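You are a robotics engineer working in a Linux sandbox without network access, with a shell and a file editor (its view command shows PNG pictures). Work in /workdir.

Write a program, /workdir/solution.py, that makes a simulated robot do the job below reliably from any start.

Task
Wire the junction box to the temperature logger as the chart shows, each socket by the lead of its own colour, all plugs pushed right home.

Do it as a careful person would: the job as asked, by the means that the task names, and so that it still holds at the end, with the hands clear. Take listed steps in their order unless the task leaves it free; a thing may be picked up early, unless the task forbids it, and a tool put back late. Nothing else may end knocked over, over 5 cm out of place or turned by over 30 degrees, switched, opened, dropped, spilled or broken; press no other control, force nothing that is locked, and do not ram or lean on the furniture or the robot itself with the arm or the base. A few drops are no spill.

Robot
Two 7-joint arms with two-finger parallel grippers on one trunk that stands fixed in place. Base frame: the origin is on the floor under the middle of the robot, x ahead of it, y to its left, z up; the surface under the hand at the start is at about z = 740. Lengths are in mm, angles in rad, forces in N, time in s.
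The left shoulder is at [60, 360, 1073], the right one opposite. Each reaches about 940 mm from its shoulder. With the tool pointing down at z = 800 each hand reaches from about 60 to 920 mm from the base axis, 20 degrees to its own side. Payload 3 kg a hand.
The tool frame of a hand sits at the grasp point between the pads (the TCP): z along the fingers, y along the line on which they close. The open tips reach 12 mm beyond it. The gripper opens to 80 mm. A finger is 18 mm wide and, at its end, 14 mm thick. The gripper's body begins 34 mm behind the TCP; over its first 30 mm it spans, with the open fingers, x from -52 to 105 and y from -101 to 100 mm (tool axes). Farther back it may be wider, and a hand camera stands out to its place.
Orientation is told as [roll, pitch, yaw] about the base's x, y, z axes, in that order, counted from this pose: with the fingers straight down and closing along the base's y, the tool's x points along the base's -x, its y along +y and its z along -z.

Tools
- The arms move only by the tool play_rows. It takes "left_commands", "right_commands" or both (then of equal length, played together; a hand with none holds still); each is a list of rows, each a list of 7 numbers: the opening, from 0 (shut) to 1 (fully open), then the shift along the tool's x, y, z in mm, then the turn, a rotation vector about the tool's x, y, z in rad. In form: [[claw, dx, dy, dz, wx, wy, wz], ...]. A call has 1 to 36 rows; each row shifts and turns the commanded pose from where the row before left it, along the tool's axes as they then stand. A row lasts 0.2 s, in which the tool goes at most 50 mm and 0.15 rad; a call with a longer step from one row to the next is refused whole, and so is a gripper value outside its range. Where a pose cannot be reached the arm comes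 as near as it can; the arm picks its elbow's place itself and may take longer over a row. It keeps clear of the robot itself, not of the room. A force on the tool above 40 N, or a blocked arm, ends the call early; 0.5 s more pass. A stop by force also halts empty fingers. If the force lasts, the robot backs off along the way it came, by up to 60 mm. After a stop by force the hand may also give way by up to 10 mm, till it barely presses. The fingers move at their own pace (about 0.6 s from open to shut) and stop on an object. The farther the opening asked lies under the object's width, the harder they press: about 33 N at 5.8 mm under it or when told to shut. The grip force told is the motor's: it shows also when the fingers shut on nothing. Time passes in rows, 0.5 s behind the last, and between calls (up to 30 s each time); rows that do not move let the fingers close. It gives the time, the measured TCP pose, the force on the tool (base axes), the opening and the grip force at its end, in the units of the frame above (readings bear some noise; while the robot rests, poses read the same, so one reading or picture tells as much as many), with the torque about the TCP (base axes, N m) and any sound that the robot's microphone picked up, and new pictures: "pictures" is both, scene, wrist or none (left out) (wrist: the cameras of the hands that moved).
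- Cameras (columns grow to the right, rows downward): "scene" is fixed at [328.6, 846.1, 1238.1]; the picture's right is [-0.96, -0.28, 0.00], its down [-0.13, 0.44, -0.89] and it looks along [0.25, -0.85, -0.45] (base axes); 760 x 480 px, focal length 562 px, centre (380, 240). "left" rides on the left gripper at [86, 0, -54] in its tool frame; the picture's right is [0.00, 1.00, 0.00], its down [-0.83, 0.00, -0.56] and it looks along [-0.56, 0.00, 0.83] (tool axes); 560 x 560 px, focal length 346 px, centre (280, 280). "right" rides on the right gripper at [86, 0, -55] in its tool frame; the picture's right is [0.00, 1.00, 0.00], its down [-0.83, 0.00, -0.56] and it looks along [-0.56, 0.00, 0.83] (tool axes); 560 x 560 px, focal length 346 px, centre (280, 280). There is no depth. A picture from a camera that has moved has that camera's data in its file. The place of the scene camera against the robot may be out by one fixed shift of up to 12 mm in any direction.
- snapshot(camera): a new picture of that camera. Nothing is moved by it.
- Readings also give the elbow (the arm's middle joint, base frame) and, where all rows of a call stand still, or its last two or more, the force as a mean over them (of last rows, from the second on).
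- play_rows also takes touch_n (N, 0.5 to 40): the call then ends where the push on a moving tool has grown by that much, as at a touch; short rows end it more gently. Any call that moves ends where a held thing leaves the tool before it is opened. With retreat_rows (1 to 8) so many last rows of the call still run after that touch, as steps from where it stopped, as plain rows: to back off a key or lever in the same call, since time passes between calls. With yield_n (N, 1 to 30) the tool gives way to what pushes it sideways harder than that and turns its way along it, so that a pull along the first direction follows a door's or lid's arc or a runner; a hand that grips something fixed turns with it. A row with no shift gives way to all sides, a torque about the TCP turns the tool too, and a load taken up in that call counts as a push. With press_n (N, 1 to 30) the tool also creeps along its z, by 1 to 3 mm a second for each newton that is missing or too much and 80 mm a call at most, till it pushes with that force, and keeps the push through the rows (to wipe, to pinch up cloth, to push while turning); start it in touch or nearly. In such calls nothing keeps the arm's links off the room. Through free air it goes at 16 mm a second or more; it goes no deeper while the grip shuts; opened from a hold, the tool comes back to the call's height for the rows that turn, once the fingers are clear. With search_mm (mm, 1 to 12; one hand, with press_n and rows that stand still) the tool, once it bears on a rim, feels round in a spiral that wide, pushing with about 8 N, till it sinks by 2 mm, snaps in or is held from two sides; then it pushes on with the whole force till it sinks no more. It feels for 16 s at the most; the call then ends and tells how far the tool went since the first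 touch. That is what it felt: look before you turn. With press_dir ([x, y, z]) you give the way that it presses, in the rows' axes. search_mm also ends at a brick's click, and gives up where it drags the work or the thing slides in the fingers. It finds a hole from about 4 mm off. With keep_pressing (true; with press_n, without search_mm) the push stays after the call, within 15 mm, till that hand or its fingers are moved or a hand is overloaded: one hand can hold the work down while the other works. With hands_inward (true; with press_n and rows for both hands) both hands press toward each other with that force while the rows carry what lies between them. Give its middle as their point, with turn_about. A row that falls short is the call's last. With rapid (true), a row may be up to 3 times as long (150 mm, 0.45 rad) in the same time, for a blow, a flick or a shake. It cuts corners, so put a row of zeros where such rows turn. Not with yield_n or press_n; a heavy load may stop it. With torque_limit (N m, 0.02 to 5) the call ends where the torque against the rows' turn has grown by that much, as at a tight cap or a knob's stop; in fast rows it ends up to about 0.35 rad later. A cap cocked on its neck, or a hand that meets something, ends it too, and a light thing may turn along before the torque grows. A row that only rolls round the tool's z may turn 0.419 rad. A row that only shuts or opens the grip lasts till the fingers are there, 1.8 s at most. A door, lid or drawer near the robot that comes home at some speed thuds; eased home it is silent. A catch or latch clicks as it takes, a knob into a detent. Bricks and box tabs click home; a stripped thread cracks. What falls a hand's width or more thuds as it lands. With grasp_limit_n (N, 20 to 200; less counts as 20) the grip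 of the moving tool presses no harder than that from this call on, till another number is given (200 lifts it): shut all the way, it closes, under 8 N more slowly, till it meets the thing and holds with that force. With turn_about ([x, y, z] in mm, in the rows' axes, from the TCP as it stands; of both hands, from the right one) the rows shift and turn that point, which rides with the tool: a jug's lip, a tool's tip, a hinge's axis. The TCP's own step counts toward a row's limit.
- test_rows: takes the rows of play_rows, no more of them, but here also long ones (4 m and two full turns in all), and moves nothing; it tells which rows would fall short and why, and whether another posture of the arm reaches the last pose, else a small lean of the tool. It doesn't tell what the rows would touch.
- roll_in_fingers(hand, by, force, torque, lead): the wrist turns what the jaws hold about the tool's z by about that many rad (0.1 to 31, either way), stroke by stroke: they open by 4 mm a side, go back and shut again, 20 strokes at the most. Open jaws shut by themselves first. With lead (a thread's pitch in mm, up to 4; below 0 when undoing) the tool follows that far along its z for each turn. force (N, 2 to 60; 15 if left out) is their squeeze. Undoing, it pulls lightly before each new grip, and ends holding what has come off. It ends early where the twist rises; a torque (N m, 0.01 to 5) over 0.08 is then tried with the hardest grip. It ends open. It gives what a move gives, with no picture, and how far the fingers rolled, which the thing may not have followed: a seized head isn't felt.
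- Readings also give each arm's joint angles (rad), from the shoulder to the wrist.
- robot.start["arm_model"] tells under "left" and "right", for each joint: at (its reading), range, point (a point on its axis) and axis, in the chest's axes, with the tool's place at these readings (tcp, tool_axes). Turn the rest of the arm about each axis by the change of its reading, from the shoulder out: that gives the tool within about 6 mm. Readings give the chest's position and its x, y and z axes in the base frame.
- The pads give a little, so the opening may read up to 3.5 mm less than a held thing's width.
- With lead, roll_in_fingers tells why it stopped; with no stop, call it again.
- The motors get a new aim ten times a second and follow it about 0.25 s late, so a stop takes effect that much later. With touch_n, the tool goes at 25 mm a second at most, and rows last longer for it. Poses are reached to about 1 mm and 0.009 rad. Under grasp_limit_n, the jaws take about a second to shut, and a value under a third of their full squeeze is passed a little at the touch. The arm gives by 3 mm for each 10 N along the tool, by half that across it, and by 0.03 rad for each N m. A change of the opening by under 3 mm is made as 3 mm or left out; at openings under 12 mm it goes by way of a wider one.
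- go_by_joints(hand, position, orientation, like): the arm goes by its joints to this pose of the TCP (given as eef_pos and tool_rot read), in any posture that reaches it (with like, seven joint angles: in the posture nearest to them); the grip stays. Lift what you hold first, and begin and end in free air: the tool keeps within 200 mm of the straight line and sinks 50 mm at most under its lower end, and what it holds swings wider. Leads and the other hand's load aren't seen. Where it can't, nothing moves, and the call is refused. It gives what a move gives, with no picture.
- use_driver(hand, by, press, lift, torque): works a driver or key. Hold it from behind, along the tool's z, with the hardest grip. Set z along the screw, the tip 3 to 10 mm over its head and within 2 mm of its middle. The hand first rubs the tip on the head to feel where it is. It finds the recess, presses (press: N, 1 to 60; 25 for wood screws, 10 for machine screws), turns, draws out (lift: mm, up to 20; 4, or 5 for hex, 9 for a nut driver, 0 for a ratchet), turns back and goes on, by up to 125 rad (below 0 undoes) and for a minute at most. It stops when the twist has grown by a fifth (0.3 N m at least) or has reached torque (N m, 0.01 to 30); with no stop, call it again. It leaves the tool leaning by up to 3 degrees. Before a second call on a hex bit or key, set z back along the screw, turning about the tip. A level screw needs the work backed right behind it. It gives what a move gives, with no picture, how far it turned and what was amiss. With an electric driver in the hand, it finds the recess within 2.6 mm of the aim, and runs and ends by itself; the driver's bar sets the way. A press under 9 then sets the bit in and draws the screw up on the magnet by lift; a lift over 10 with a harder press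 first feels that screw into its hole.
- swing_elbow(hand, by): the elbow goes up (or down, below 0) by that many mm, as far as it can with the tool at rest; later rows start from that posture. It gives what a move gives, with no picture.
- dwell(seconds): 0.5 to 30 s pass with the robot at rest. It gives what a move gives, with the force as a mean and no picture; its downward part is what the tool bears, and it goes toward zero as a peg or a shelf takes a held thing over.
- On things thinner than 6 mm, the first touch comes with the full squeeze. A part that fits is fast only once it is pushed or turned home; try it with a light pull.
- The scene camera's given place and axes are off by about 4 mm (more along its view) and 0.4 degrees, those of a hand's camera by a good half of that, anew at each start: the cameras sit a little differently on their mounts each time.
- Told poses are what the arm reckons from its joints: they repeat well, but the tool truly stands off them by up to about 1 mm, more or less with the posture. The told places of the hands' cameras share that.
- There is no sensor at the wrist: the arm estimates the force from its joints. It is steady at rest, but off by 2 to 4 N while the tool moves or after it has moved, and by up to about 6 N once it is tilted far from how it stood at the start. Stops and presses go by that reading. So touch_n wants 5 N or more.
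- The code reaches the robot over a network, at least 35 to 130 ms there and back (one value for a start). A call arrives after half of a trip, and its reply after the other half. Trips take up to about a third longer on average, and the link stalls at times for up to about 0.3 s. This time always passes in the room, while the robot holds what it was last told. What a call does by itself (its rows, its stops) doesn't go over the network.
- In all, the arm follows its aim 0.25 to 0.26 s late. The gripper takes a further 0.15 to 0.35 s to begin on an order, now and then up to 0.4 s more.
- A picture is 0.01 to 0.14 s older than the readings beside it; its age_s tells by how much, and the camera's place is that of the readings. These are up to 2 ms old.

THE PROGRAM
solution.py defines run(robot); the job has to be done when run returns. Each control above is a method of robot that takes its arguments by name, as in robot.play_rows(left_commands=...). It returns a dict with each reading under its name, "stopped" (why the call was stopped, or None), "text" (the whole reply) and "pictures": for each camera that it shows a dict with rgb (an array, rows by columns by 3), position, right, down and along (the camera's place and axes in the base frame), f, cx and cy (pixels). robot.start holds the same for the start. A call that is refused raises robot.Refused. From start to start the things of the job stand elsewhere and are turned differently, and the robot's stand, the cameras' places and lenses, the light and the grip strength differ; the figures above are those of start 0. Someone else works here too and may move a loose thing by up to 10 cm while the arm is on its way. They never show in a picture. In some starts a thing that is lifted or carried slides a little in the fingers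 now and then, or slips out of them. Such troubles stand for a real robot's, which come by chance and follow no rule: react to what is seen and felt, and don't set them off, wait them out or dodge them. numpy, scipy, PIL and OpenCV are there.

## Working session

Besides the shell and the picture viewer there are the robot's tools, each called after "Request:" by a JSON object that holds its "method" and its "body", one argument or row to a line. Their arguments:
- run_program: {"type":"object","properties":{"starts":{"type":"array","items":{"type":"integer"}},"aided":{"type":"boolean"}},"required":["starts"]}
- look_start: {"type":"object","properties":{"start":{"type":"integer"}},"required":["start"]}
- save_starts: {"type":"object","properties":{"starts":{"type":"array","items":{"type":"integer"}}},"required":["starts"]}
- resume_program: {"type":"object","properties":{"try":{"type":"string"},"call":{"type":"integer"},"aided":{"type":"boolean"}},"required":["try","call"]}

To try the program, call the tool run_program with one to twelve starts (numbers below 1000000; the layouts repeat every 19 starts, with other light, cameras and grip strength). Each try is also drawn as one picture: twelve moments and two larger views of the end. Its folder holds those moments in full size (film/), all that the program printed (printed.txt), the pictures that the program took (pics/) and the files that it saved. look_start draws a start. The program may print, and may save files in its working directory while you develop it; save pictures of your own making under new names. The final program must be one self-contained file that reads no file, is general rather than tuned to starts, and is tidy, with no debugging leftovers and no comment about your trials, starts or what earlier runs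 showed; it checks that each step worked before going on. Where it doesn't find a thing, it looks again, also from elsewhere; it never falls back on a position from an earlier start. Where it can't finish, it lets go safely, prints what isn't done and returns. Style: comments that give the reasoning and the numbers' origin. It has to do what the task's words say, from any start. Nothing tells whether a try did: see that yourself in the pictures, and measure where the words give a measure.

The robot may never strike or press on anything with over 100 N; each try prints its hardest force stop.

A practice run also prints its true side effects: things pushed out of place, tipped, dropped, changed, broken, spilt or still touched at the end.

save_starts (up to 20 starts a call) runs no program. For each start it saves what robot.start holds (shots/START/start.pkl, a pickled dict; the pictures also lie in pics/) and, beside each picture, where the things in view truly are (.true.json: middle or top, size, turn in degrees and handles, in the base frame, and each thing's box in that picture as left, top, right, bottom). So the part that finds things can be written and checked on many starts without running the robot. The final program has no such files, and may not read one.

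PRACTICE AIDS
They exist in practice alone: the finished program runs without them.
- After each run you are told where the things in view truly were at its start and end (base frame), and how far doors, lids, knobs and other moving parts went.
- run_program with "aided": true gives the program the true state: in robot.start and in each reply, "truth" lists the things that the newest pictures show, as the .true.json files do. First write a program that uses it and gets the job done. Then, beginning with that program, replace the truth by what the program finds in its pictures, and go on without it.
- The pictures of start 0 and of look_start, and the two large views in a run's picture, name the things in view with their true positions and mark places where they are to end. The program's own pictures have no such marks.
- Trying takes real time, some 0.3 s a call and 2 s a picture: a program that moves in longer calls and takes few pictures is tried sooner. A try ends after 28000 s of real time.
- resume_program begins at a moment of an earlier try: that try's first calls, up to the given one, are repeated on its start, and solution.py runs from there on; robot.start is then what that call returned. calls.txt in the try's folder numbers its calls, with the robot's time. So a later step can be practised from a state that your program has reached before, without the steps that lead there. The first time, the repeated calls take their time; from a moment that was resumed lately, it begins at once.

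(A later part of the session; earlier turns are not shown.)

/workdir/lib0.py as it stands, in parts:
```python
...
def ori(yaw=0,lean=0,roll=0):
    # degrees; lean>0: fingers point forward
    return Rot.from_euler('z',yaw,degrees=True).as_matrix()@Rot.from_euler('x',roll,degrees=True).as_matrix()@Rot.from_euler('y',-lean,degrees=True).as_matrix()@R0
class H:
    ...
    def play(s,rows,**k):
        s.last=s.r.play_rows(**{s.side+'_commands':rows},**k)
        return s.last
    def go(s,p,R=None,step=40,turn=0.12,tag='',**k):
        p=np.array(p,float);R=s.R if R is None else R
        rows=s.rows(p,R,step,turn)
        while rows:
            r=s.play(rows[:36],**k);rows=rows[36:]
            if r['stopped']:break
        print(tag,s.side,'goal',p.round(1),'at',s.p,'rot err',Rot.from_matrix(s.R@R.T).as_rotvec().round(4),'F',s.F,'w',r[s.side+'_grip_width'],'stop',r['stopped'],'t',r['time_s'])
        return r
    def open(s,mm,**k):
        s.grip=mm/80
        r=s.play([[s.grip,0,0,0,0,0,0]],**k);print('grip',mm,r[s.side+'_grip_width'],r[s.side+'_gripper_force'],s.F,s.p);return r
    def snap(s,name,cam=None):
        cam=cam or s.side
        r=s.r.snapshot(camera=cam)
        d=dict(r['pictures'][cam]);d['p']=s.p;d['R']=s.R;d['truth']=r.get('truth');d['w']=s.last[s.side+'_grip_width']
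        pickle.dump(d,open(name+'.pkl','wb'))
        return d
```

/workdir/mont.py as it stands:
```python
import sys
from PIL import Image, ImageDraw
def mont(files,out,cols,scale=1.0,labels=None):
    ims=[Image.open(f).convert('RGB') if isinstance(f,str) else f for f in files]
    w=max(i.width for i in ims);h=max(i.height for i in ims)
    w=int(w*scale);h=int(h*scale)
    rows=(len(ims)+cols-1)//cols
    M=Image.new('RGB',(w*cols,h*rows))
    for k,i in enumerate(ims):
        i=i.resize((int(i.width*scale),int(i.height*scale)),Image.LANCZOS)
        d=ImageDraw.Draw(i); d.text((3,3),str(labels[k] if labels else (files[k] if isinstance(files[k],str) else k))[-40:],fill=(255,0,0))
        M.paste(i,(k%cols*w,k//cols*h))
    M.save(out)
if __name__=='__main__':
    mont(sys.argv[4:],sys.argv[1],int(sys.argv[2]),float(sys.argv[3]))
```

View /workdir/v/a.png

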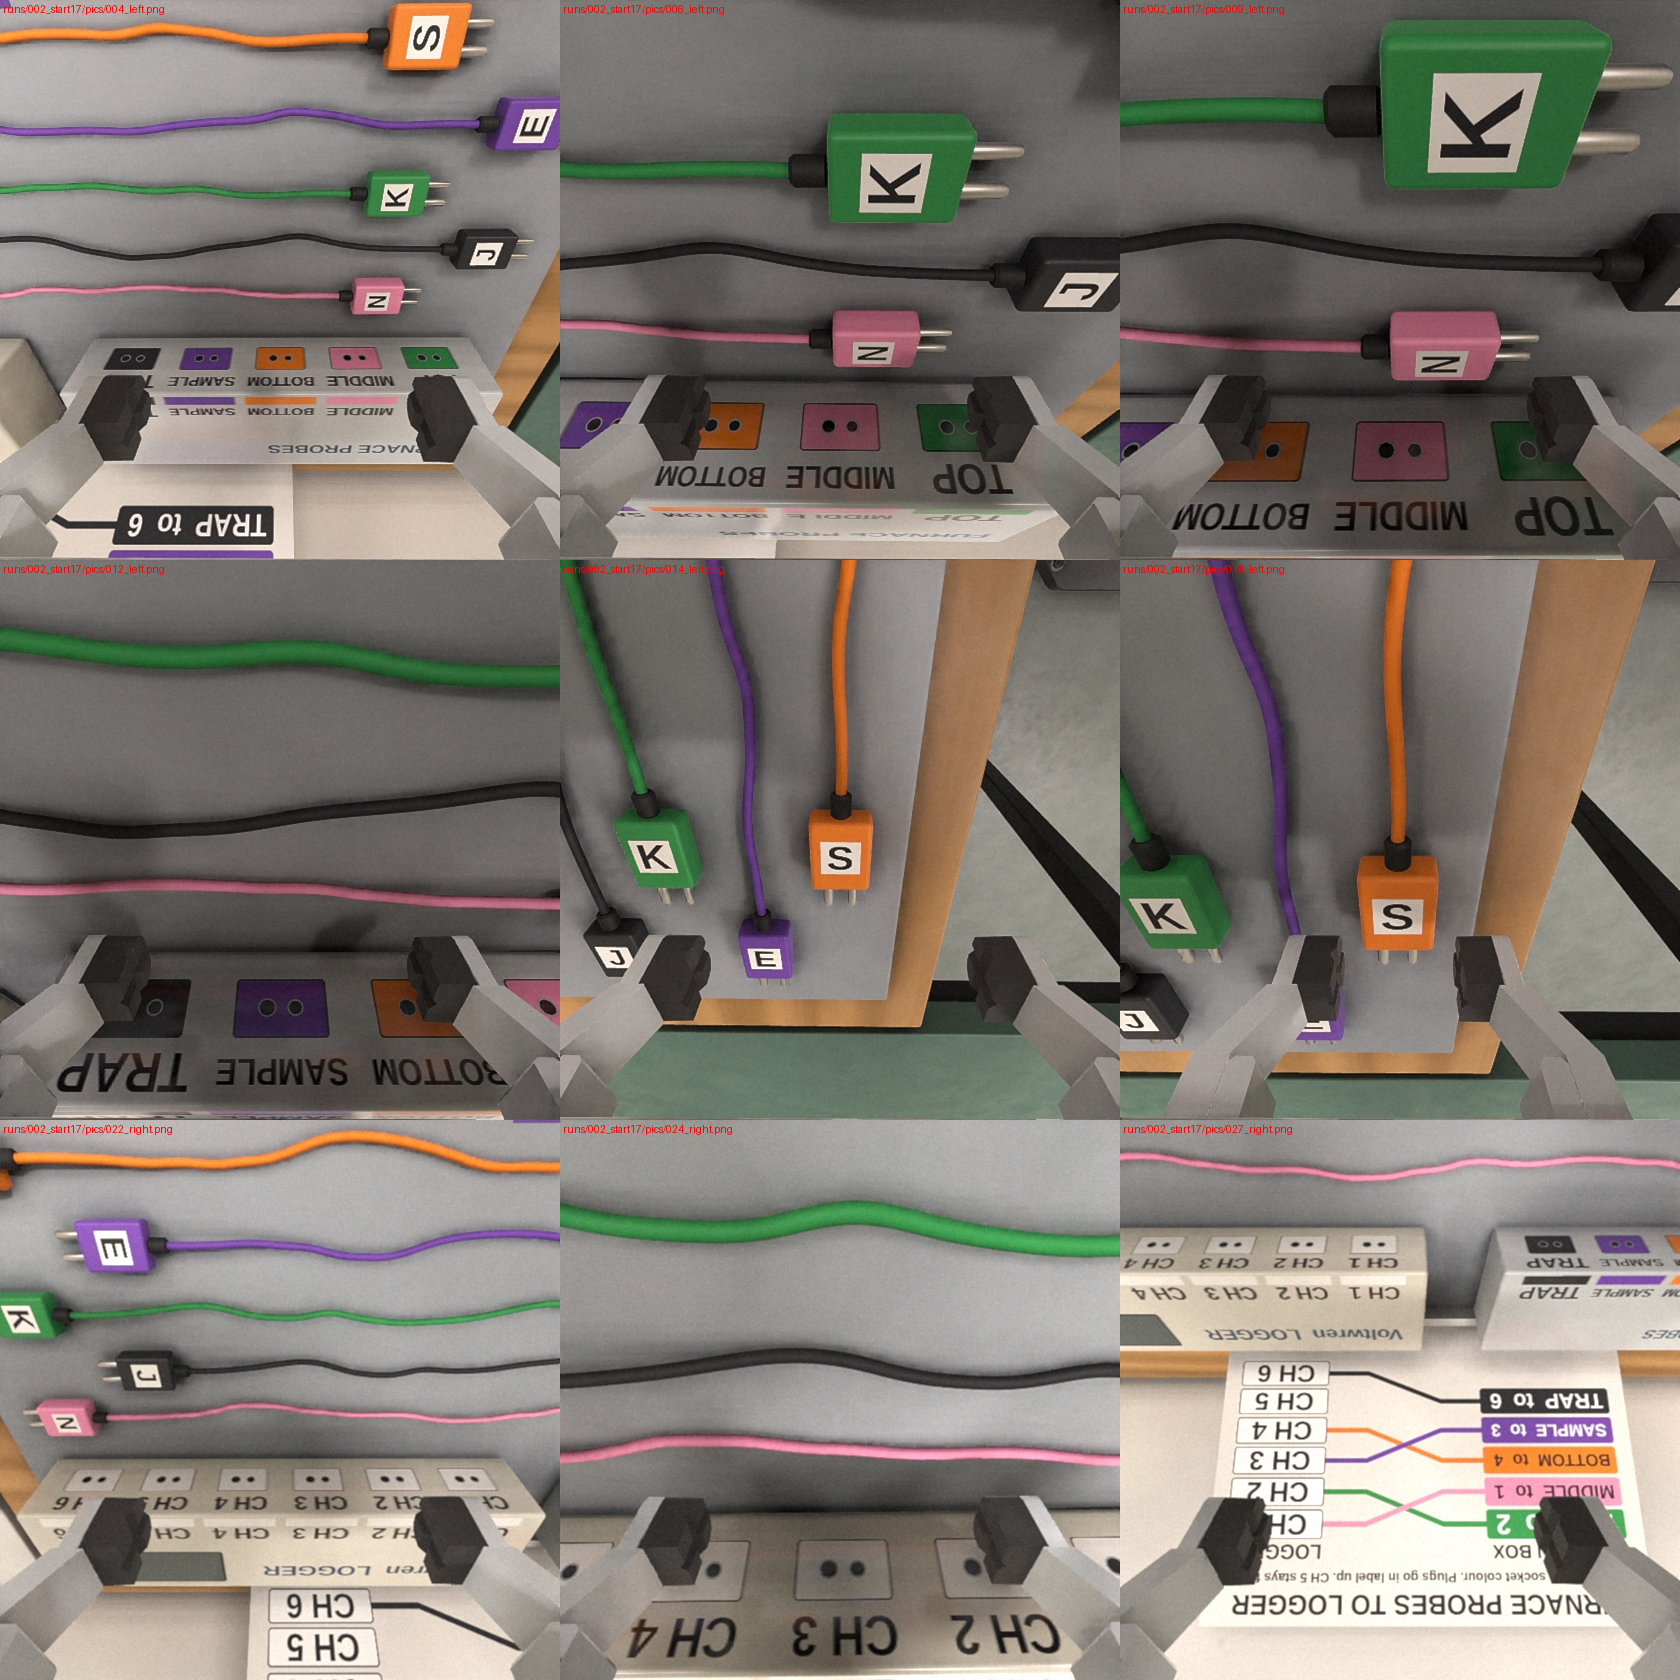

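View /workdir/v/b.png

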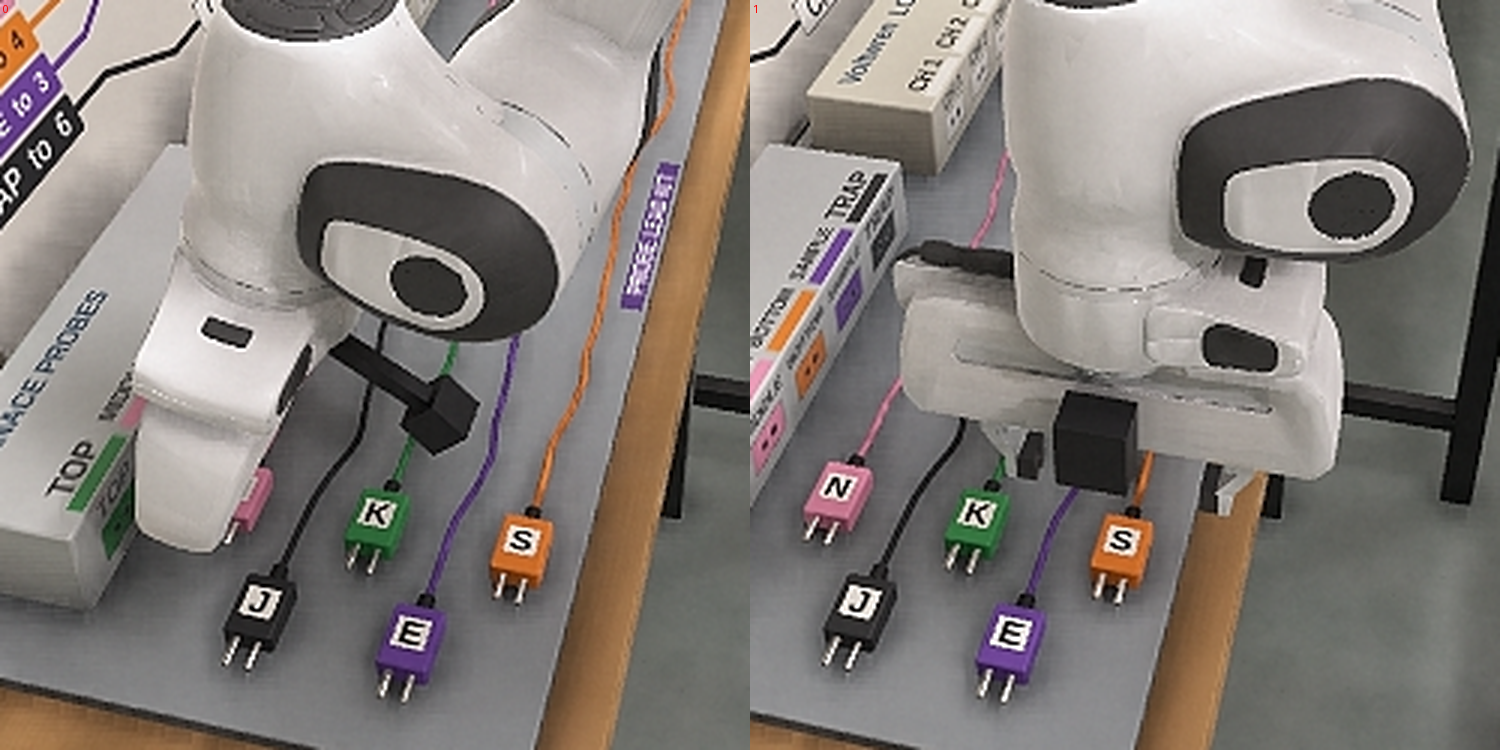

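```bash
cd /workdir; cat > vis0.py <<'E'
import numpy as np, cv2, pickle
from PIL import Image, ImageDraw
def proj(c,P):
    d=np.asarray(P,float)-c['position']
    z=d@c['along']
    return np.stack([c['cx']+c['f']*(d@c['right'])/z,c['cy']+c['f']*(d@c['down'])/z],-1)
def rect(c,o,u,v,ur,vr,res):
    a=np.arange(ur[0],ur[1],res);b=np.arange(vr[0],vr[1],res)
    P=np.array(o,float)+a[None,:,None]*np.array(u,float)+b[:,None,None]*np.array(v,float)
    q=(proj(c,P)-0.5).astype(np.float32)
    return cv2.remap(np.ascontiguousarray(c['rgb']),q[...,0],q[...,1],cv2.INTER_CUBIC)
def grid(im,ur,vr,res,step=5):
    I=Image.fromarray(im);d=ImageDraw.Draw(I)
    for u in range(int(np.ceil(ur[0]/step))*step,int(ur[1]),step):
        x=(u-ur[0])/res; d.line([x,0,x,8],fill=(255,255,0)); 
        if u%(2*step)==0:d.text((x+1,9),str(u),fill=(255,255,0))
    for v in range(int(np.ceil(vr[0]/step))*step,int(vr[1]),step):
        y=(v-vr[0])/res; d.line([0,y,8,y],fill=(255,255,0))
        if v%(2*step)==0:d.text((9,y-5),str(v),fill=(255,255,0))
    return I
E
python3 - <<'E'
from vis0 import *
import mont
D='runs/002_start17/'
ld=lambda n:pickle.load(open(D+n+'.pkl','rb'))
ims=[]
for n,y in (('a2',330),('a3',220),('b1',-79.5),('a0',330)):
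    c=ld(n)
    ur,vr=(-40,40),(-60,5)
    ims.append(grid(rect(c,[707,y,750],[0,-1,0],[0,0,-1],ur,vr,0.125),ur,vr,0.125))
for n,p in (('a5',[512,346,763]),('a2',[588,346,763])):
    c=ld(n);ur,vr=(-40,40),(-32,33)
    ims.append(grid(rect(c,p,[0,1,0],[1,0,0],ur,vr,0.125),ur,vr,0.125))
mont.mont(ims,'v/a.png',2)
E
```

```text
(no output)
```

View /workdir/v/a.png

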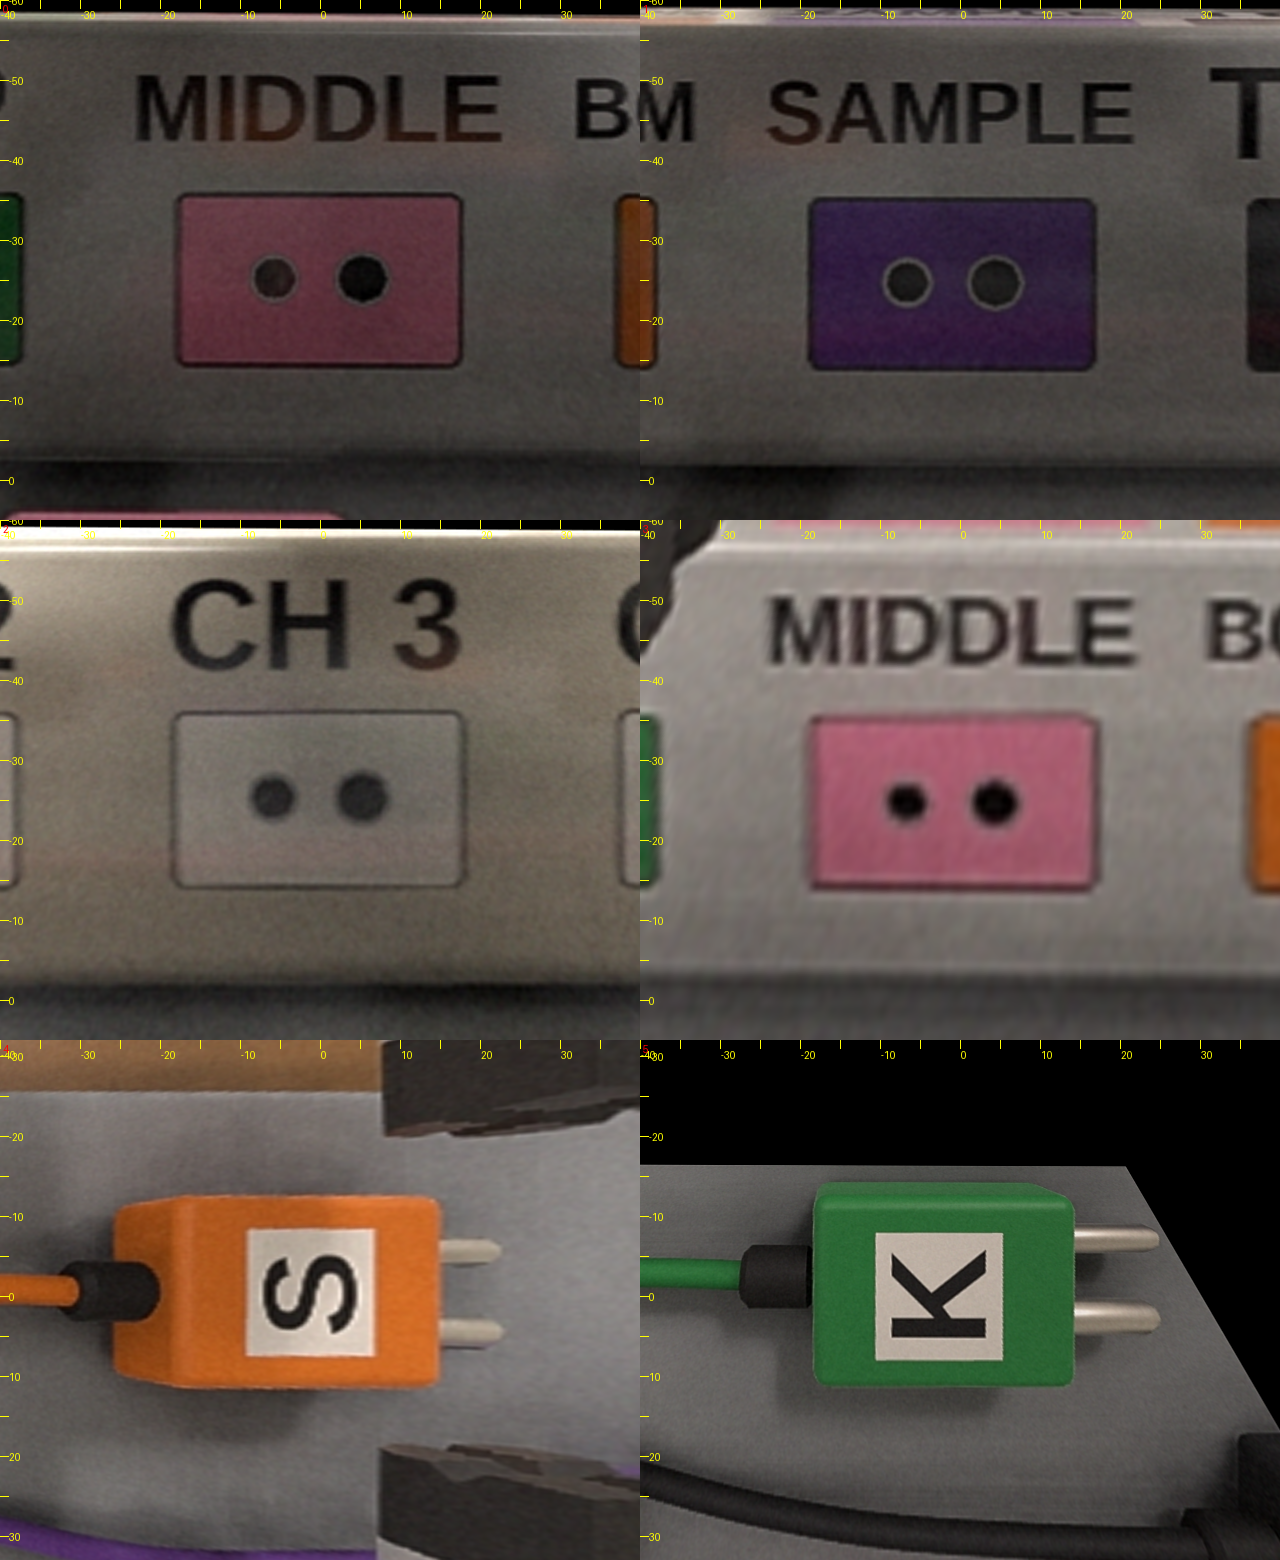

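```bash
cd /workdir; cat > e2.py <<'E'
def run(robot):
    L=H(robot,'left');Rr=H(robot,'right')
    L.go([600,200,850],ori())
    def show(t): print(t,L.p,L.last['left_tool_rot'],L.F,L.last['time_s'])
    for i in range(3): L.play([[1,0,0,0,0,0,0]]);show('zero')
    for i in range(10): L.play([[1,0,0.3,0,0,0,0]]);show('0.3y')
    for i in range(6): L.play([[1,0,1,0,0,0,0]]);show('1y')
    for i in range(6): L.play([[1,0,-3,0,0,0,0]]);show('-3y')
    for i in range(6): L.play([[1,0,10*(-1)**i,0,0,0,0]]);show('+-10y')
    L.open(0)
    L.go([569,440+30,790],ori());L.go([569,470,768],ori())
    L.go([590,452,790],ori());
    L.go([590,452,768],ori())
    r=L.go([590,452,755],ori(),step=1,touch_n=5,tag='mat');print(r['text'])
    L.go([590,452,800],ori())
    L.open(32)
    L.go([664,280,800],ori(90));L.go([664,280,782],ori(90))
    r=L.go([664,280,765],ori(90),step=1,touch_n=5,tag='box roll0')
    L.snap('s0','scene')
    L.go([664,280,800],ori(90))
    for roll in (6,10):
        R=Rot.from_euler('y',-roll,degrees=True).as_matrix()@ori(90)
        L.go([664,280,782],R)
        r=L.go([664,280,760],R,step=1,touch_n=5,tag='box roll%d'%roll)
        L.snap('s%d'%roll,'scene')
        L.go([664,280,800],R)
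    R=Rot.from_euler('y',-10,degrees=True).as_matrix()@ori(90)
    L.go([590,452,800],R);L.go([590,452,775],R)
    r=L.go([590,452,760],R,step=1,touch_n=5,tag='mat roll10')
    L.go([590,452,800],R)
    L.go([512,341,800],ori(90));L.go([512,341,764],ori(90),step=10)
    L.snap('g0');r=L.open(0);L.snap('g1')
    L.go([512,341,790],ori(90),step=10)
    L.go([600,275,790],ori(0),step=10);L.snap('g2');L.snap('g2s','scene')
    L.go([665,275,782.5],ori(0),step=10);L.snap('g3')
    for i in range(24):
        r=L.play([[0,-1,0,0,0,0,0]]*1);show('in')
        if 'ound' in r['text'] or 'click' in r['text']: print(r['text'])
        if i%4==3:L.snap('h%d'%i)
        if np.linalg.norm(L.F)>30:break
    L.open(34);L.go(L.p+[0,0,40],step=10);L.snap('g4')
E
cat lib0.py e2.py > solution.py
```

```text
(no output)
```

Request:
{"method": "run_program", "body": {
  "starts": [17],
  "aided": true
}}

```text
start 17: the program ran to its end; ended at 93 s after 101 calls; force stops 0; side effects: none; picture: runs/003_start17/film.png
truly, at the start (base frame, mm): green probe lead middle [588.0, 43.0, 753.0]; green probe plug middle [588.0, 346.0, 756.0], turned 0.0 degrees; green probe plug middle [588.0, -260.0, 756.0], turned -180.0 degrees; pink probe lead middle [663.0, 43.0, 753.0]; pink probe plug middle [664.0, 346.0, 756.0], turned 0.0 degrees; pink probe plug middle [664.0, -260.0, 756.0], turned -180.0 degrees; orange probe lead middle [511.0, 43.0, 753.0]; orange probe plug middle [512.0, 346.0, 756.0], turned 0.0 degrees; orange probe plug middle [512.0, -260.0, 756.0], turned -180.0 degrees; purple probe lead middle [550.0, 107.0, 753.0]; purple probe plug middle [550.0, 410.0, 756.0], turned 0.0 degrees; purple probe plug middle [550.0, -196.0, 756.0],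 turned -180.0 degrees; black probe lead middle [626.0, 107.0, 753.0]; black probe plug middle [626.0, 410.0, 756.0], turned 0.0 degrees; black probe plug middle [626.0, -196.0, 756.0], turned -180.0 degrees; temperature logger middle [752.0, -107.0, 779.0], turned -90.0 degrees
truly, at the end (base frame, mm): green probe lead middle [588.0, 43.0, 753.0]; green probe plug middle [588.0, 346.0, 756.0], turned 0.0 degrees; green probe plug middle [588.0, -260.0, 756.0], turned -180.0 degrees; pink probe lead middle [663.0, 43.0, 753.0]; pink probe plug middle [664.0, 346.0, 756.0], turned 0.0 degrees; pink probe plug middle [664.0, -260.0, 756.0], turned 180.0 degrees; orange probe lead middle [549.0, 47.0, 757.0]; orange probe plug middle [692.0, 275.0, 776.0], turned -90.0 degrees; orange probe plug middle [512.0, -250.0, 756.0], turned -179.0 degrees; purple probe lead middle [550.0, 107.0, 753.0]; purple probe plug middle [550.0, 410.0, 756.0], turned 0.0 degrees; purple probe plug middle [550.0, -196.0, 756.0], turned -180.0 degrees; black probe lead middle [626.0, 107.0, 753.0]; black probe plug middle [626.0, 410.0, 756.0], turned 0.0 degrees; black probe plug middle [626.0, -196.0, 756.0], turned -180.0 degrees; junction box middle [752.0, 275.0, 779.0], turned -90.0 degrees
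] w 31.9 stop None t 60.4
 left goal [512. 341. 800.] at [511.6 341.5 800.5] rot err [ 0.003  -0.003   0.0012] F [1.  0.9 0.8] w 31.9 stop None t 61.8
 left goal [512. 341. 764.] at [512.  341.1 763.6] rot err [ 0.002  -0.002   0.0002] F [0.4 0.7 1.1] w 31.9 stop None t 63.2
grip 0 24.1 30.6 [0.9 1.2 1. ] [512.1 341.1 763.6]
 left goal [512. 341. 790.] at [511.6 340.6 789.8] rot err [ 0.002  -0.002   0.0002] F [-0.8  0.7 -1.1] w 24.1 stop None t 65.6
 left goal [600. 275. 790.] at [600.3 274.6 790.6] rot err [ 0.002 -0.005  0.004] F [-0.5  0.5  0.4] w 24.1 stop None t 69.0
 left goal [665.  275.  782.5] at [664.5 274.8 782.5] rot err [ 0.     0.    -0.003] F [-1.1  0.1  0.6] w 24.1 stop None t 71.3
in [665.7 275.1 782.2] [-0.002, 0.004, -0.004] [-0.7  0.1  0.8] 72.2
in [666.7 274.2 782. ] [-0.002, 0.004, -0.004] [-0.8  0.4  1. ] 72.9
in [667.7 274.5 781.9] [-0.002, 0.004, -0.004] [-0.8  0.3  1.6] 73.7
in [668.5 274.7 782.7] [-0.002, 0.004, -0.004] [-0.5 -0.1  1.2] 74.4
in [669.6 273.9 782.9] [-0.002, 0.004, -0.004] [-0.9  0.4  1.2] 75.3
in [670.5 274.2 782.4] [-0.002, 0.004, -0.004] [-0.9  0.3  1.2] 76.0
in [671.6 274.4 782.4] [-0.002, 0.004, -0.004] [-1.   0.   0.9] 76.8
in [672.6 274.7 782.3] [-0.002, 0.004, -0.004] [-0.9  0.1  0.6] 77.5
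in [673.9 274.4 782.3] [0.0, 0.002, -0.004] [-2.1  1.4  1.3] 78.4
in [674.2 274.7 782.5] [0.0, 0.004, -0.004] [-3.3  1.2  1.3] 79.1
in [674.4 274.7 782.5] [0.0, 0.004, -0.002] [-5.3  2.3  2.1] 79.9
in [675.6 275.2 783.1] [0.0, 0.002, -0.002] [-4.4  2.2  3. ] 80.7
in [676.7 275.  783.1] [0.0, 0.002, -0.002] [-6.1  3.   5.1] 81.5
in [677.4 275.  783.2] [0.0, 0.002, -0.002] [-6.9  2.2  4.8] 82.2
in [679.6 275.1 783.2] [0.0, 0.002, -0.002] [-4.3  2.3  3.6] 83.0
in [679.9 274.9 783.2] [0.0, 0.002, -0.002] [-4.6  2.7  4. ] 83.8
in [680.  274.9 783.2] [0.0, 0.002, -0.002] [-6.2  2.6  4.4] 84.6
in [681.  275.1 783.1] [0.0, 0.004, -0.002] [-7.6  2.5  4.7] 85.3
in [681.3 275.1 783.1] [0.0, 0.004, -0.002] [-9.2  2.5  5. ] 86.1
in [681.7 275.1 783.2] [0.0, 0.004, -0.004] [-10.6   2.4   5.3] 86.8
in [682.  275.  783.2] [0.002, 0.005, -0.002] [-12.    3.8   6. ] 87.7
in [682.5 275.1 783.2] [0.002, 0.005, -0.002] [-14.2   3.7   6.9] 88.4
in [686.  275.2 783.2] [0.002, 0.003, -0.002] [-6.8  2.9  4.3] 89.2
in [686.5 275.2 783.1] [0.002, 0.003, -0.004] [-7.4  2.4  5.1] 90.0
grip 34 34.2 0.1 [0.1 0.9 1.4] [686.5 275.3 783.2]
 left goal [686.5 275.3 823.2] at [688.6 274.3 822.2] rot err [0. 0. 0.] F [-0.5  0.9  0.3] w 34.2 stop None t 92.8
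```

```bash
cd /workdir; cat runs/003*/printed.txt
```

```text
 left goal [600. 200. 850.] at [599.4 200.4 849.9] rot err [-0.     0.001  0.002] F [ 0.  -0.7 -0.4] w 80.1 stop None t 2.0
zero [599.6 200.1 849.8] [0.0, 0.0, 0.002] [ 0.1 -0.7 -0.1] 2.8
zero [599.6 200.1 849.8] [0.0, 0.0, 0.002] [ 0.1 -0.8 -0.1] 3.5
zero [599.7 200.1 849.8] [0.0, 0.0, 0.002] [ 0.2 -0.7 -0.1] 4.3
0.3y [599.7 200.1 849.8] [0.0, 0.0, 0.002] [ 0.1 -0.6  0. ] 5.0
0.3y [599.7 200.1 849.8] [0.0, 0.0, 0.002] [ 0.1 -0.7  0. ] 5.8
0.3y [599.5 201.1 849.9] [0.0, 0.0, 0.002] [ 0.2 -1.  -0.1] 6.5
0.3y [599.6 201.1 849.9] [0.0, 0.0, 0.002] [ 0.  -1.  -0.1] 7.3
0.3y [600.8 201.4 850. ] [0.0, 0.0, 0.002] [ 0.3 -1.   0.3] 8.1
0.3y [600.8 201.3 850. ] [0.0, 0.0, 0.002] [ 0.3 -1.1  0.2] 8.8
0.3y [600.4 202.3 850.1] [0.0, 0.0, 0.002] [ 0.5 -1.1  0.2] 9.6
0.3y [600.4 202.2 850.1] [0.0, 0.0, 0.002] [ 0.5 -1.   0.3] 10.3
0.3y [600.4 202.2 850.1] [0.0, 0.0, 0.002] [ 0.4 -1.1  0.2] 11.1
0.3y [600.2 203.2 849.9] [0.0, 0.0, 0.002] [ 0.7 -1.2  0.1] 11.8
1y [600.  204.1 849.7] [0.0, 0.0, 0.002] [ 0.6 -1.1  0.2] 12.6
1y [599.7 205.3 850. ] [0.0, 0.0, 0.002] [ 0.8 -1.3 -0.2] 13.4
1y [600.2 205.8 850.2] [0.0, 0.0, 0.002] [ 0.7 -1.1 -0.3] 14.3
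1y [599.9 206.9 850.2] [0.0, 0.0, 0.002] [ 1.1 -0.8  0. ] 15.0
1y [599.7 207.6 849.9] [0.0, 0.0, 0.002] [ 1.1 -0.5  0. ] 15.8
1y [600.5 208.9 850.1] [0.0, 0.0, 0.002] [ 0.4 -0.7 -0.2] 16.5
-3y [600.2 206.3 850.3] [0.0, 0.0, 0.002] [0.1 0.  0.2] 17.3
-3y [600.  203.  850.1] [0.0, 0.0, 0.002] [0.5 0.6 0.1] 18.1
-3y [599.6 199.4 850.3] [0.0, 0.0, 0.002] [0.4 0.6 0.5] 18.8
-3y [600.4 196.9 849.2] [0.0, 0.0, 0.002] [0.1 0.2 0.7] 19.6
-3y [600.2 193.8 850.5] [0.0, 0.0, 0.002] [1.4 0.5 1. ] 20.3
-3y [600.1 191.1 849.9] [0.0, 0.0, 0.002] [1.3 0.6 1.2] 21.1
+-10y [600.7 200.7 850.5] [0.0, 0.0, 0.002] [ 0.3 -0.6  0.7] 21.9
+-10y [600.3 191.6 849.6] [0.0, 0.0, 0.002] [0.8 1.7 0.5] 22.6
+-10y [600.6 200.9 850. ] [0.0, 0.0, 0.002] [ 0.  -0.1  0.7] 23.4
+-10y [600.  191.1 849.8] [0.0, 0.0, 0.002] [0.6 1.1 0.5] 24.1
+-10y [600.3 200.4 850. ] [0.0, 0.0, 0.002] [ 0.4  0.3 -0.2] 24.9
+-10y [599.8 190.9 850.1] [0.0, 0.0, 0.002] [ 0.7  0.3 -0.2] 25.6
grip 0 0.0 23.9 [ 0.8  0.2 -0.2] [599.8 190.9 850. ]
 left goal [569. 470. 790.] at [570.3 469.1 789.8] rot err [-0.002  0.    -0.002] F [-0.2 -0.7  0.2] w 0.0 stop None t 29.2
 left goal [569. 470. 768.] at [569.5 471.  768.1] rot err [0. 0. 0.] F [0.  0.7 1.3] w 0.0 stop None t 29.9
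 left goal [590. 452. 790.] at [589.2 452.4 790. ] rot err [0.002 0.002 0.002] F [0.6 0.1 0.5] w 0.0 stop None t 30.7
 left goal [590. 452. 768.] at [590.5 451.7 768.5] rot err [0. 0. 0.] F [0.7 0.2 1.3] w 0.0 stop None t 31.4
mat left goal [590. 452. 755.] at [590.1 451.9 762.4] rot err [0. 0. 0.] F [ 0.9 -0.4  2.1] w 0.0 stop stopped in row 9 (left hand): the force on the tool changed by as much as was asked; the commanded pose now lies on the row's line, as far along as the tool got t 33.8
time_s: 33.8
left_eef_pos: [590.1, 451.9, 762.4]
left_tool_rot: [0.0, 0.0, 0.0]
left_ft_force: [0.9, -0.4, 2.1]
left_moment: [0.07, 0.11, -0.01]
left_grip_width: 0.0
left_gripper_force: 23.5
left_joint angles: [-0.194, 0.552, 0.017, 2.225, -0.028, 0.365, -0.152]
left_elbow: [292.0, 403.9, 1298.9]
right_eef_pos: [543.4, -212.6, 1045.3]
right_tool_rot: [0.0, 0.002, 0.0]
right_ft_force: [0.5, -1.5, -1.1]
right_moment: [0.25, -0.15, 0.11]
right_grip_width: 80.1
right_gripper_force: 0.0
right_joint angles: [0.201, -0.096, 0.093, 2.251, 0.012, 0.988, 0.286]
right_elbow: [109.0, -342.0, 1395.1]
left joints allow a turn about the tool's z of: [4.189, -2.967]
chest position: [0.0, -0.1, 1073.1]
chest axes: [[1.0, 0.0, 0.0], [0.0, 1.0, 0.0], [0.0, 0.0, 1.0]]
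stopped in row 9 (left hand): the force on the tool changed by as much as was asked; the commanded pose now lies on the row's line, as far along as the tool got
 left goal [590. 452. 800.] at [590.  452.1 799.1] rot err [-0.    -0.002 -0.002] F [ 0.  -0.3 -0.2] w 0.0 stop None t 34.5
grip 32 31.9 0.0 [ 0.  -0.2  0.3] [590.  452.  799.5]
 left goal [664. 280. 800.] at [663.9 280.  799.9] rot err [-0.      0.002   0.0052] F [ 0.6  1.5 -0.3] w 31.9 stop None t 39.0
 left goal [664. 280. 782.] at [663.8 279.5 781.9] rot err [ 0.      0.002  -0.0048] F [0.9 0.7 0.9] w 31.9 stop None t 39.8
box roll0 left goal [664. 280. 765.] at [664.  279.4 773.8] rot err [-0.     -0.002  -0.0048] F [1.2 0.2 1.2] w 31.9 stop stopped in row 11 (left hand): the force on the tool changed by as much as was asked; the commanded pose now lies on the row's line, as far along as the tool got t 42.6
 left goal [664. 280. 800.] at [663.6 280.1 799.9] rot err [-0.      0.002   0.0032] F [ 0.7  0.7 -0.2] w 31.9 stop None t 43.4
 left goal [664. 280. 782.] at [663.9 279.9 781.9] rot err [-0.     -0.0033 -0.0038] F [ 0.4 -0.1  0.7] w 31.9 stop None t 44.2
box roll6 left goal [664. 280. 760.] at [663.9 280.2 769. ] rot err [ 0.002  -0.0033 -0.0018] F [-1.5 -0.3  1.4] w 31.9 stop stopped in row 16 (left hand): the force on the tool changed by as much as was asked; the commanded pose now lies on the row's line, as far along as the tool got t 48.0
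 left goal [664. 280. 800.] at [664.2 279.8 799.5] rot err [-0.002   0.0017  0.0042] F [0.3 0.2 0.5] w 31.9 stop None t 48.9
 left goal [664. 280. 782.] at [664.3 280.5 782.8] rot err [ 0.      0.0035 -0.0058] F [0.3 1.8 1.1] w 31.9 stop None t 49.7
box roll10 left goal [664. 280. 760.] at [663.6 280.1 767.4] rot err [ 0.      0.0075 -0.0058] F [0.4 1.  0.9] w 31.9 stop stopped in row 18 (left hand): the force on the tool changed by as much as was asked; the commanded pose now lies on the row's line, as far along as the tool got t 53.9
 left goal [664. 280. 800.] at [663.4 280.4 799.7] rot err [ 0.002  -0.0075  0.0032] F [ 0.3 -0.3 -0.2] w 31.9 stop None t 54.7
 left goal [590. 452. 800.] at [589.7 450.8 799.3] rot err [-0.001  -0.0055 -0.0018] F [ 1.4 -0.8  0.1] w 31.9 stop None t 56.3
 left goal [590. 452. 775.] at [589.9 452.2 774.9] rot err [-0.002   0.0045  0.0092] F [ 0.1  0.5 -0.4] w 31.9 stop None t 57.2
mat roll10 left goal [590. 452. 760.] at [589.7 452.8 767.1] rot err [-0.002   0.0055  0.0002] F [-0.2  0.1  0.2] w 31.9 stop stopped in row 10 (left hand): the force on the tool changed by as much as was asked; the commanded pose now lies on the row's line, as far along as the tool got t 59.7
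 left goal [590. 452. 800.] at [589.8 451.4 799.9] rot err [ 0.     -0.0035  0.0002] F [1.2 0.5 0.2] w 31.9 stop None t 60.4
 left goal [512. 341. 800.] at [511.6 341.5 800.5] rot err [ 0.003  -0.003   0.0012] F [1.  0.9 0.8] w 31.9 stop None t 61.8
 left goal [512. 341. 764.] at [512.  341.1 763.6] rot err [ 0.002  -0.002   0.0002] F [0.4 0.7 1.1] w 31.9 stop None t 63.2
grip 0 24.1 30.6 [0.9 1.2 1. ] [512.1 341.1 763.6]
 left goal [512. 341. 790.] at [511.6 340.6 789.8] rot err [ 0.002  -0.002   0.0002] F [-0.8  0.7 -1.1] w 24.1 stop None t 65.6
 left goal [600. 275. 790.] at [600.3 274.6 790.6] rot err [ 0.002 -0.005  0.004] F [-0.5  0.5  0.4] w 24.1 stop None t 69.0
 left goal [665.  275.  782.5] at [664.5 274.8 782.5] rot err [ 0.     0.    -0.003] F [-1.1  0.1  0.6] w 24.1 stop None t 71.3
in [665.7 275.1 782.2] [-0.002, 0.004, -0.004] [-0.7  0.1  0.8] 72.2
in [666.7 274.2 782. ] [-0.002, 0.004, -0.004] [-0.8  0.4  1. ] 72.9
in [667.7 274.5 781.9] [-0.002, 0.004, -0.004] [-0.8  0.3  1.6] 73.7
in [668.5 274.7 782.7] [-0.002, 0.004, -0.004] [-0.5 -0.1  1.2] 74.4
in [669.6 273.9 782.9] [-0.002, 0.004, -0.004] [-0.9  0.4  1.2] 75.3
in [670.5 274.2 782.4] [-0.002, 0.004, -0.004] [-0.9  0.3  1.2] 76.0
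in [671.6 274.4 782.4] [-0.002, 0.004, -0.004] [-1.   0.   0.9] 76.8
in [672.6 274.7 782.3] [-0.002, 0.004, -0.004] [-0.9  0.1  0.6] 77.5
in [673.9 274.4 782.3] [0.0, 0.002, -0.004] [-2.1  1.4  1.3] 78.4
in [674.2 274.7 782.5] [0.0, 0.004, -0.004] [-3.3  1.2  1.3] 79.1
in [674.4 274.7 782.5] [0.0, 0.004, -0.002] [-5.3  2.3  2.1] 79.9
in [675.6 275.2 783.1] [0.0, 0.002, -0.002] [-4.4  2.2  3. ] 80.7
in [676.7 275.  783.1] [0.0, 0.002, -0.002] [-6.1  3.   5.1] 81.5
in [677.4 275.  783.2] [0.0, 0.002, -0.002] [-6.9  2.2  4.8] 82.2
in [679.6 275.1 783.2] [0.0, 0.002, -0.002] [-4.3  2.3  3.6] 83.0
in [679.9 274.9 783.2] [0.0, 0.002, -0.002] [-4.6  2.7  4. ] 83.8
in [680.  274.9 783.2] [0.0, 0.002, -0.002] [-6.2  2.6  4.4] 84.6
in [681.  275.1 783.1] [0.0, 0.004, -0.002] [-7.6  2.5  4.7] 85.3
in [681.3 275.1 783.1] [0.0, 0.004, -0.002] [-9.2  2.5  5. ] 86.1
in [681.7 275.1 783.2] [0.0, 0.004, -0.004] [-10.6   2.4   5.3] 86.8
in [682.  275.  783.2] [0.002, 0.005, -0.002] [-12.    3.8   6. ] 87.7
in [682.5 275.1 783.2] [0.002, 0.005, -0.002] [-14.2   3.7   6.9] 88.4
in [686.  275.2 783.2] [0.002, 0.003, -0.002] [-6.8  2.9  4.3] 89.2
in [686.5 275.2 783.1] [0.002, 0.003, -0.004] [-7.4  2.4  5.1] 90.0
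grip 34 34.2 0.1 [0.1 0.9 1.4] [686.5 275.3 783.2]
 left goal [686.5 275.3 823.2] at [688.6 274.3 822.2] rot err [0. 0. 0.] F [-0.5  0.9  0.3] w 34.2 stop None t 92.8
```

```bash
cd /workdir; cat > pk.py <<'E'
import sys,pickle,mont
from PIL import Image
D=sys.argv[1];cols=int(sys.argv[2]);sc=float(sys.argv[3]);names=sys.argv[4:]
mont.mont([Image.fromarray(pickle.load(open(f'{D}/{n}.pkl','rb'))['rgb']) for n in names],'v/a.png',cols,sc,names)
E
python3 pk.py runs/003_start17 3 1 g0 g1 g2 g3 h3 h7 h15 h23 g4; python3 - <<'E'
import pickle
for n in 'g1 g2 g3 h3 h7 h11 h15 h19 h23 g4'.split():
    d=pickle.load(open(f'runs/003_start17/{n}.pkl','rb'))
    print(n,d['p'],[t for t in d['truth'] if t['name']=='orange probe plug'][0])
E
```

```text
g1 [512.1 341.1 763.6] {'name': 'orange probe plug', 'centre': [512.0, 346.0, 756.0], 'size': [25.0, 13.0, 58.0], 'yaw': 0.0, 'tilt': 90, 'foot_top_z': [750.0, 763.0]}
g2 [600.3 274.6 790.6] {'name': 'orange probe plug', 'centre': [605.0, 275.0, 783.0], 'size': [25.0, 13.0, 58.0], 'yaw': -89.0, 'tilt': 90, 'foot_top_z': [777.0, 790.0]}
g3 [664.5 274.8 782.5] {'name': 'orange probe plug', 'centre': [670.0, 275.0, 775.0], 'size': [25.0, 13.0, 58.0], 'yaw': -90.0, 'tilt': 90, 'foot_top_z': [769.0, 782.0]}
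h3 [668.5 274.7 782.7] {'name': 'orange probe plug', 'centre': [674.0, 275.0, 776.0], 'size': [25.0, 13.0, 58.0], 'yaw': -90.0, 'tilt': 90, 'foot_top_z': [769.0, 782.0]}
h7 [672.6 274.7 782.3] {'name': 'orange probe plug', 'centre': [678.0, 275.0, 775.0], 'size': [25.0, 13.0, 58.0], 'yaw': -90.0, 'tilt': 90, 'foot_top_z': [768.0, 782.0]}
h11 [675.6 275.2 783.1] {'name': 'orange probe plug', 'centre': [681.0, 275.0, 776.0], 'size': [25.0, 13.0, 58.0], 'yaw': -90.0, 'tilt': 90, 'foot_top_z': [769.0, 783.0]}
h15 [679.9 274.9 783.2] {'name': 'orange probe plug', 'centre': [685.0, 275.0, 776.0], 'size': [25.0, 13.0, 58.0], 'yaw': -90.0, 'tilt': 90, 'foot_top_z': [769.0, 783.0]}
h19 [681.7 275.1 783.2] {'name': 'orange probe plug', 'centre': [687.0, 275.0, 776.0], 'size': [25.0, 13.0, 58.0], 'yaw': -90.0, 'tilt': 90, 'foot_top_z': [769.0, 783.0]}
h23 [686.5 275.2 783.1] {'name': 'orange probe plug', 'centre': [692.0, 275.0, 776.0], 'size': [25.0, 13.0, 58.0], 'yaw': -90.0, 'tilt': 90, 'foot_top_z': [769.0, 783.0]}
g4 [688.6 274.3 822.2] {'name': 'orange probe plug', 'centre': [692.0, 275.0, 776.0], 'size': [25.0, 13.0, 58.0], 'yaw': -90.0, 'tilt': 90, 'foot_top_z': [769.0, 783.0]}
```

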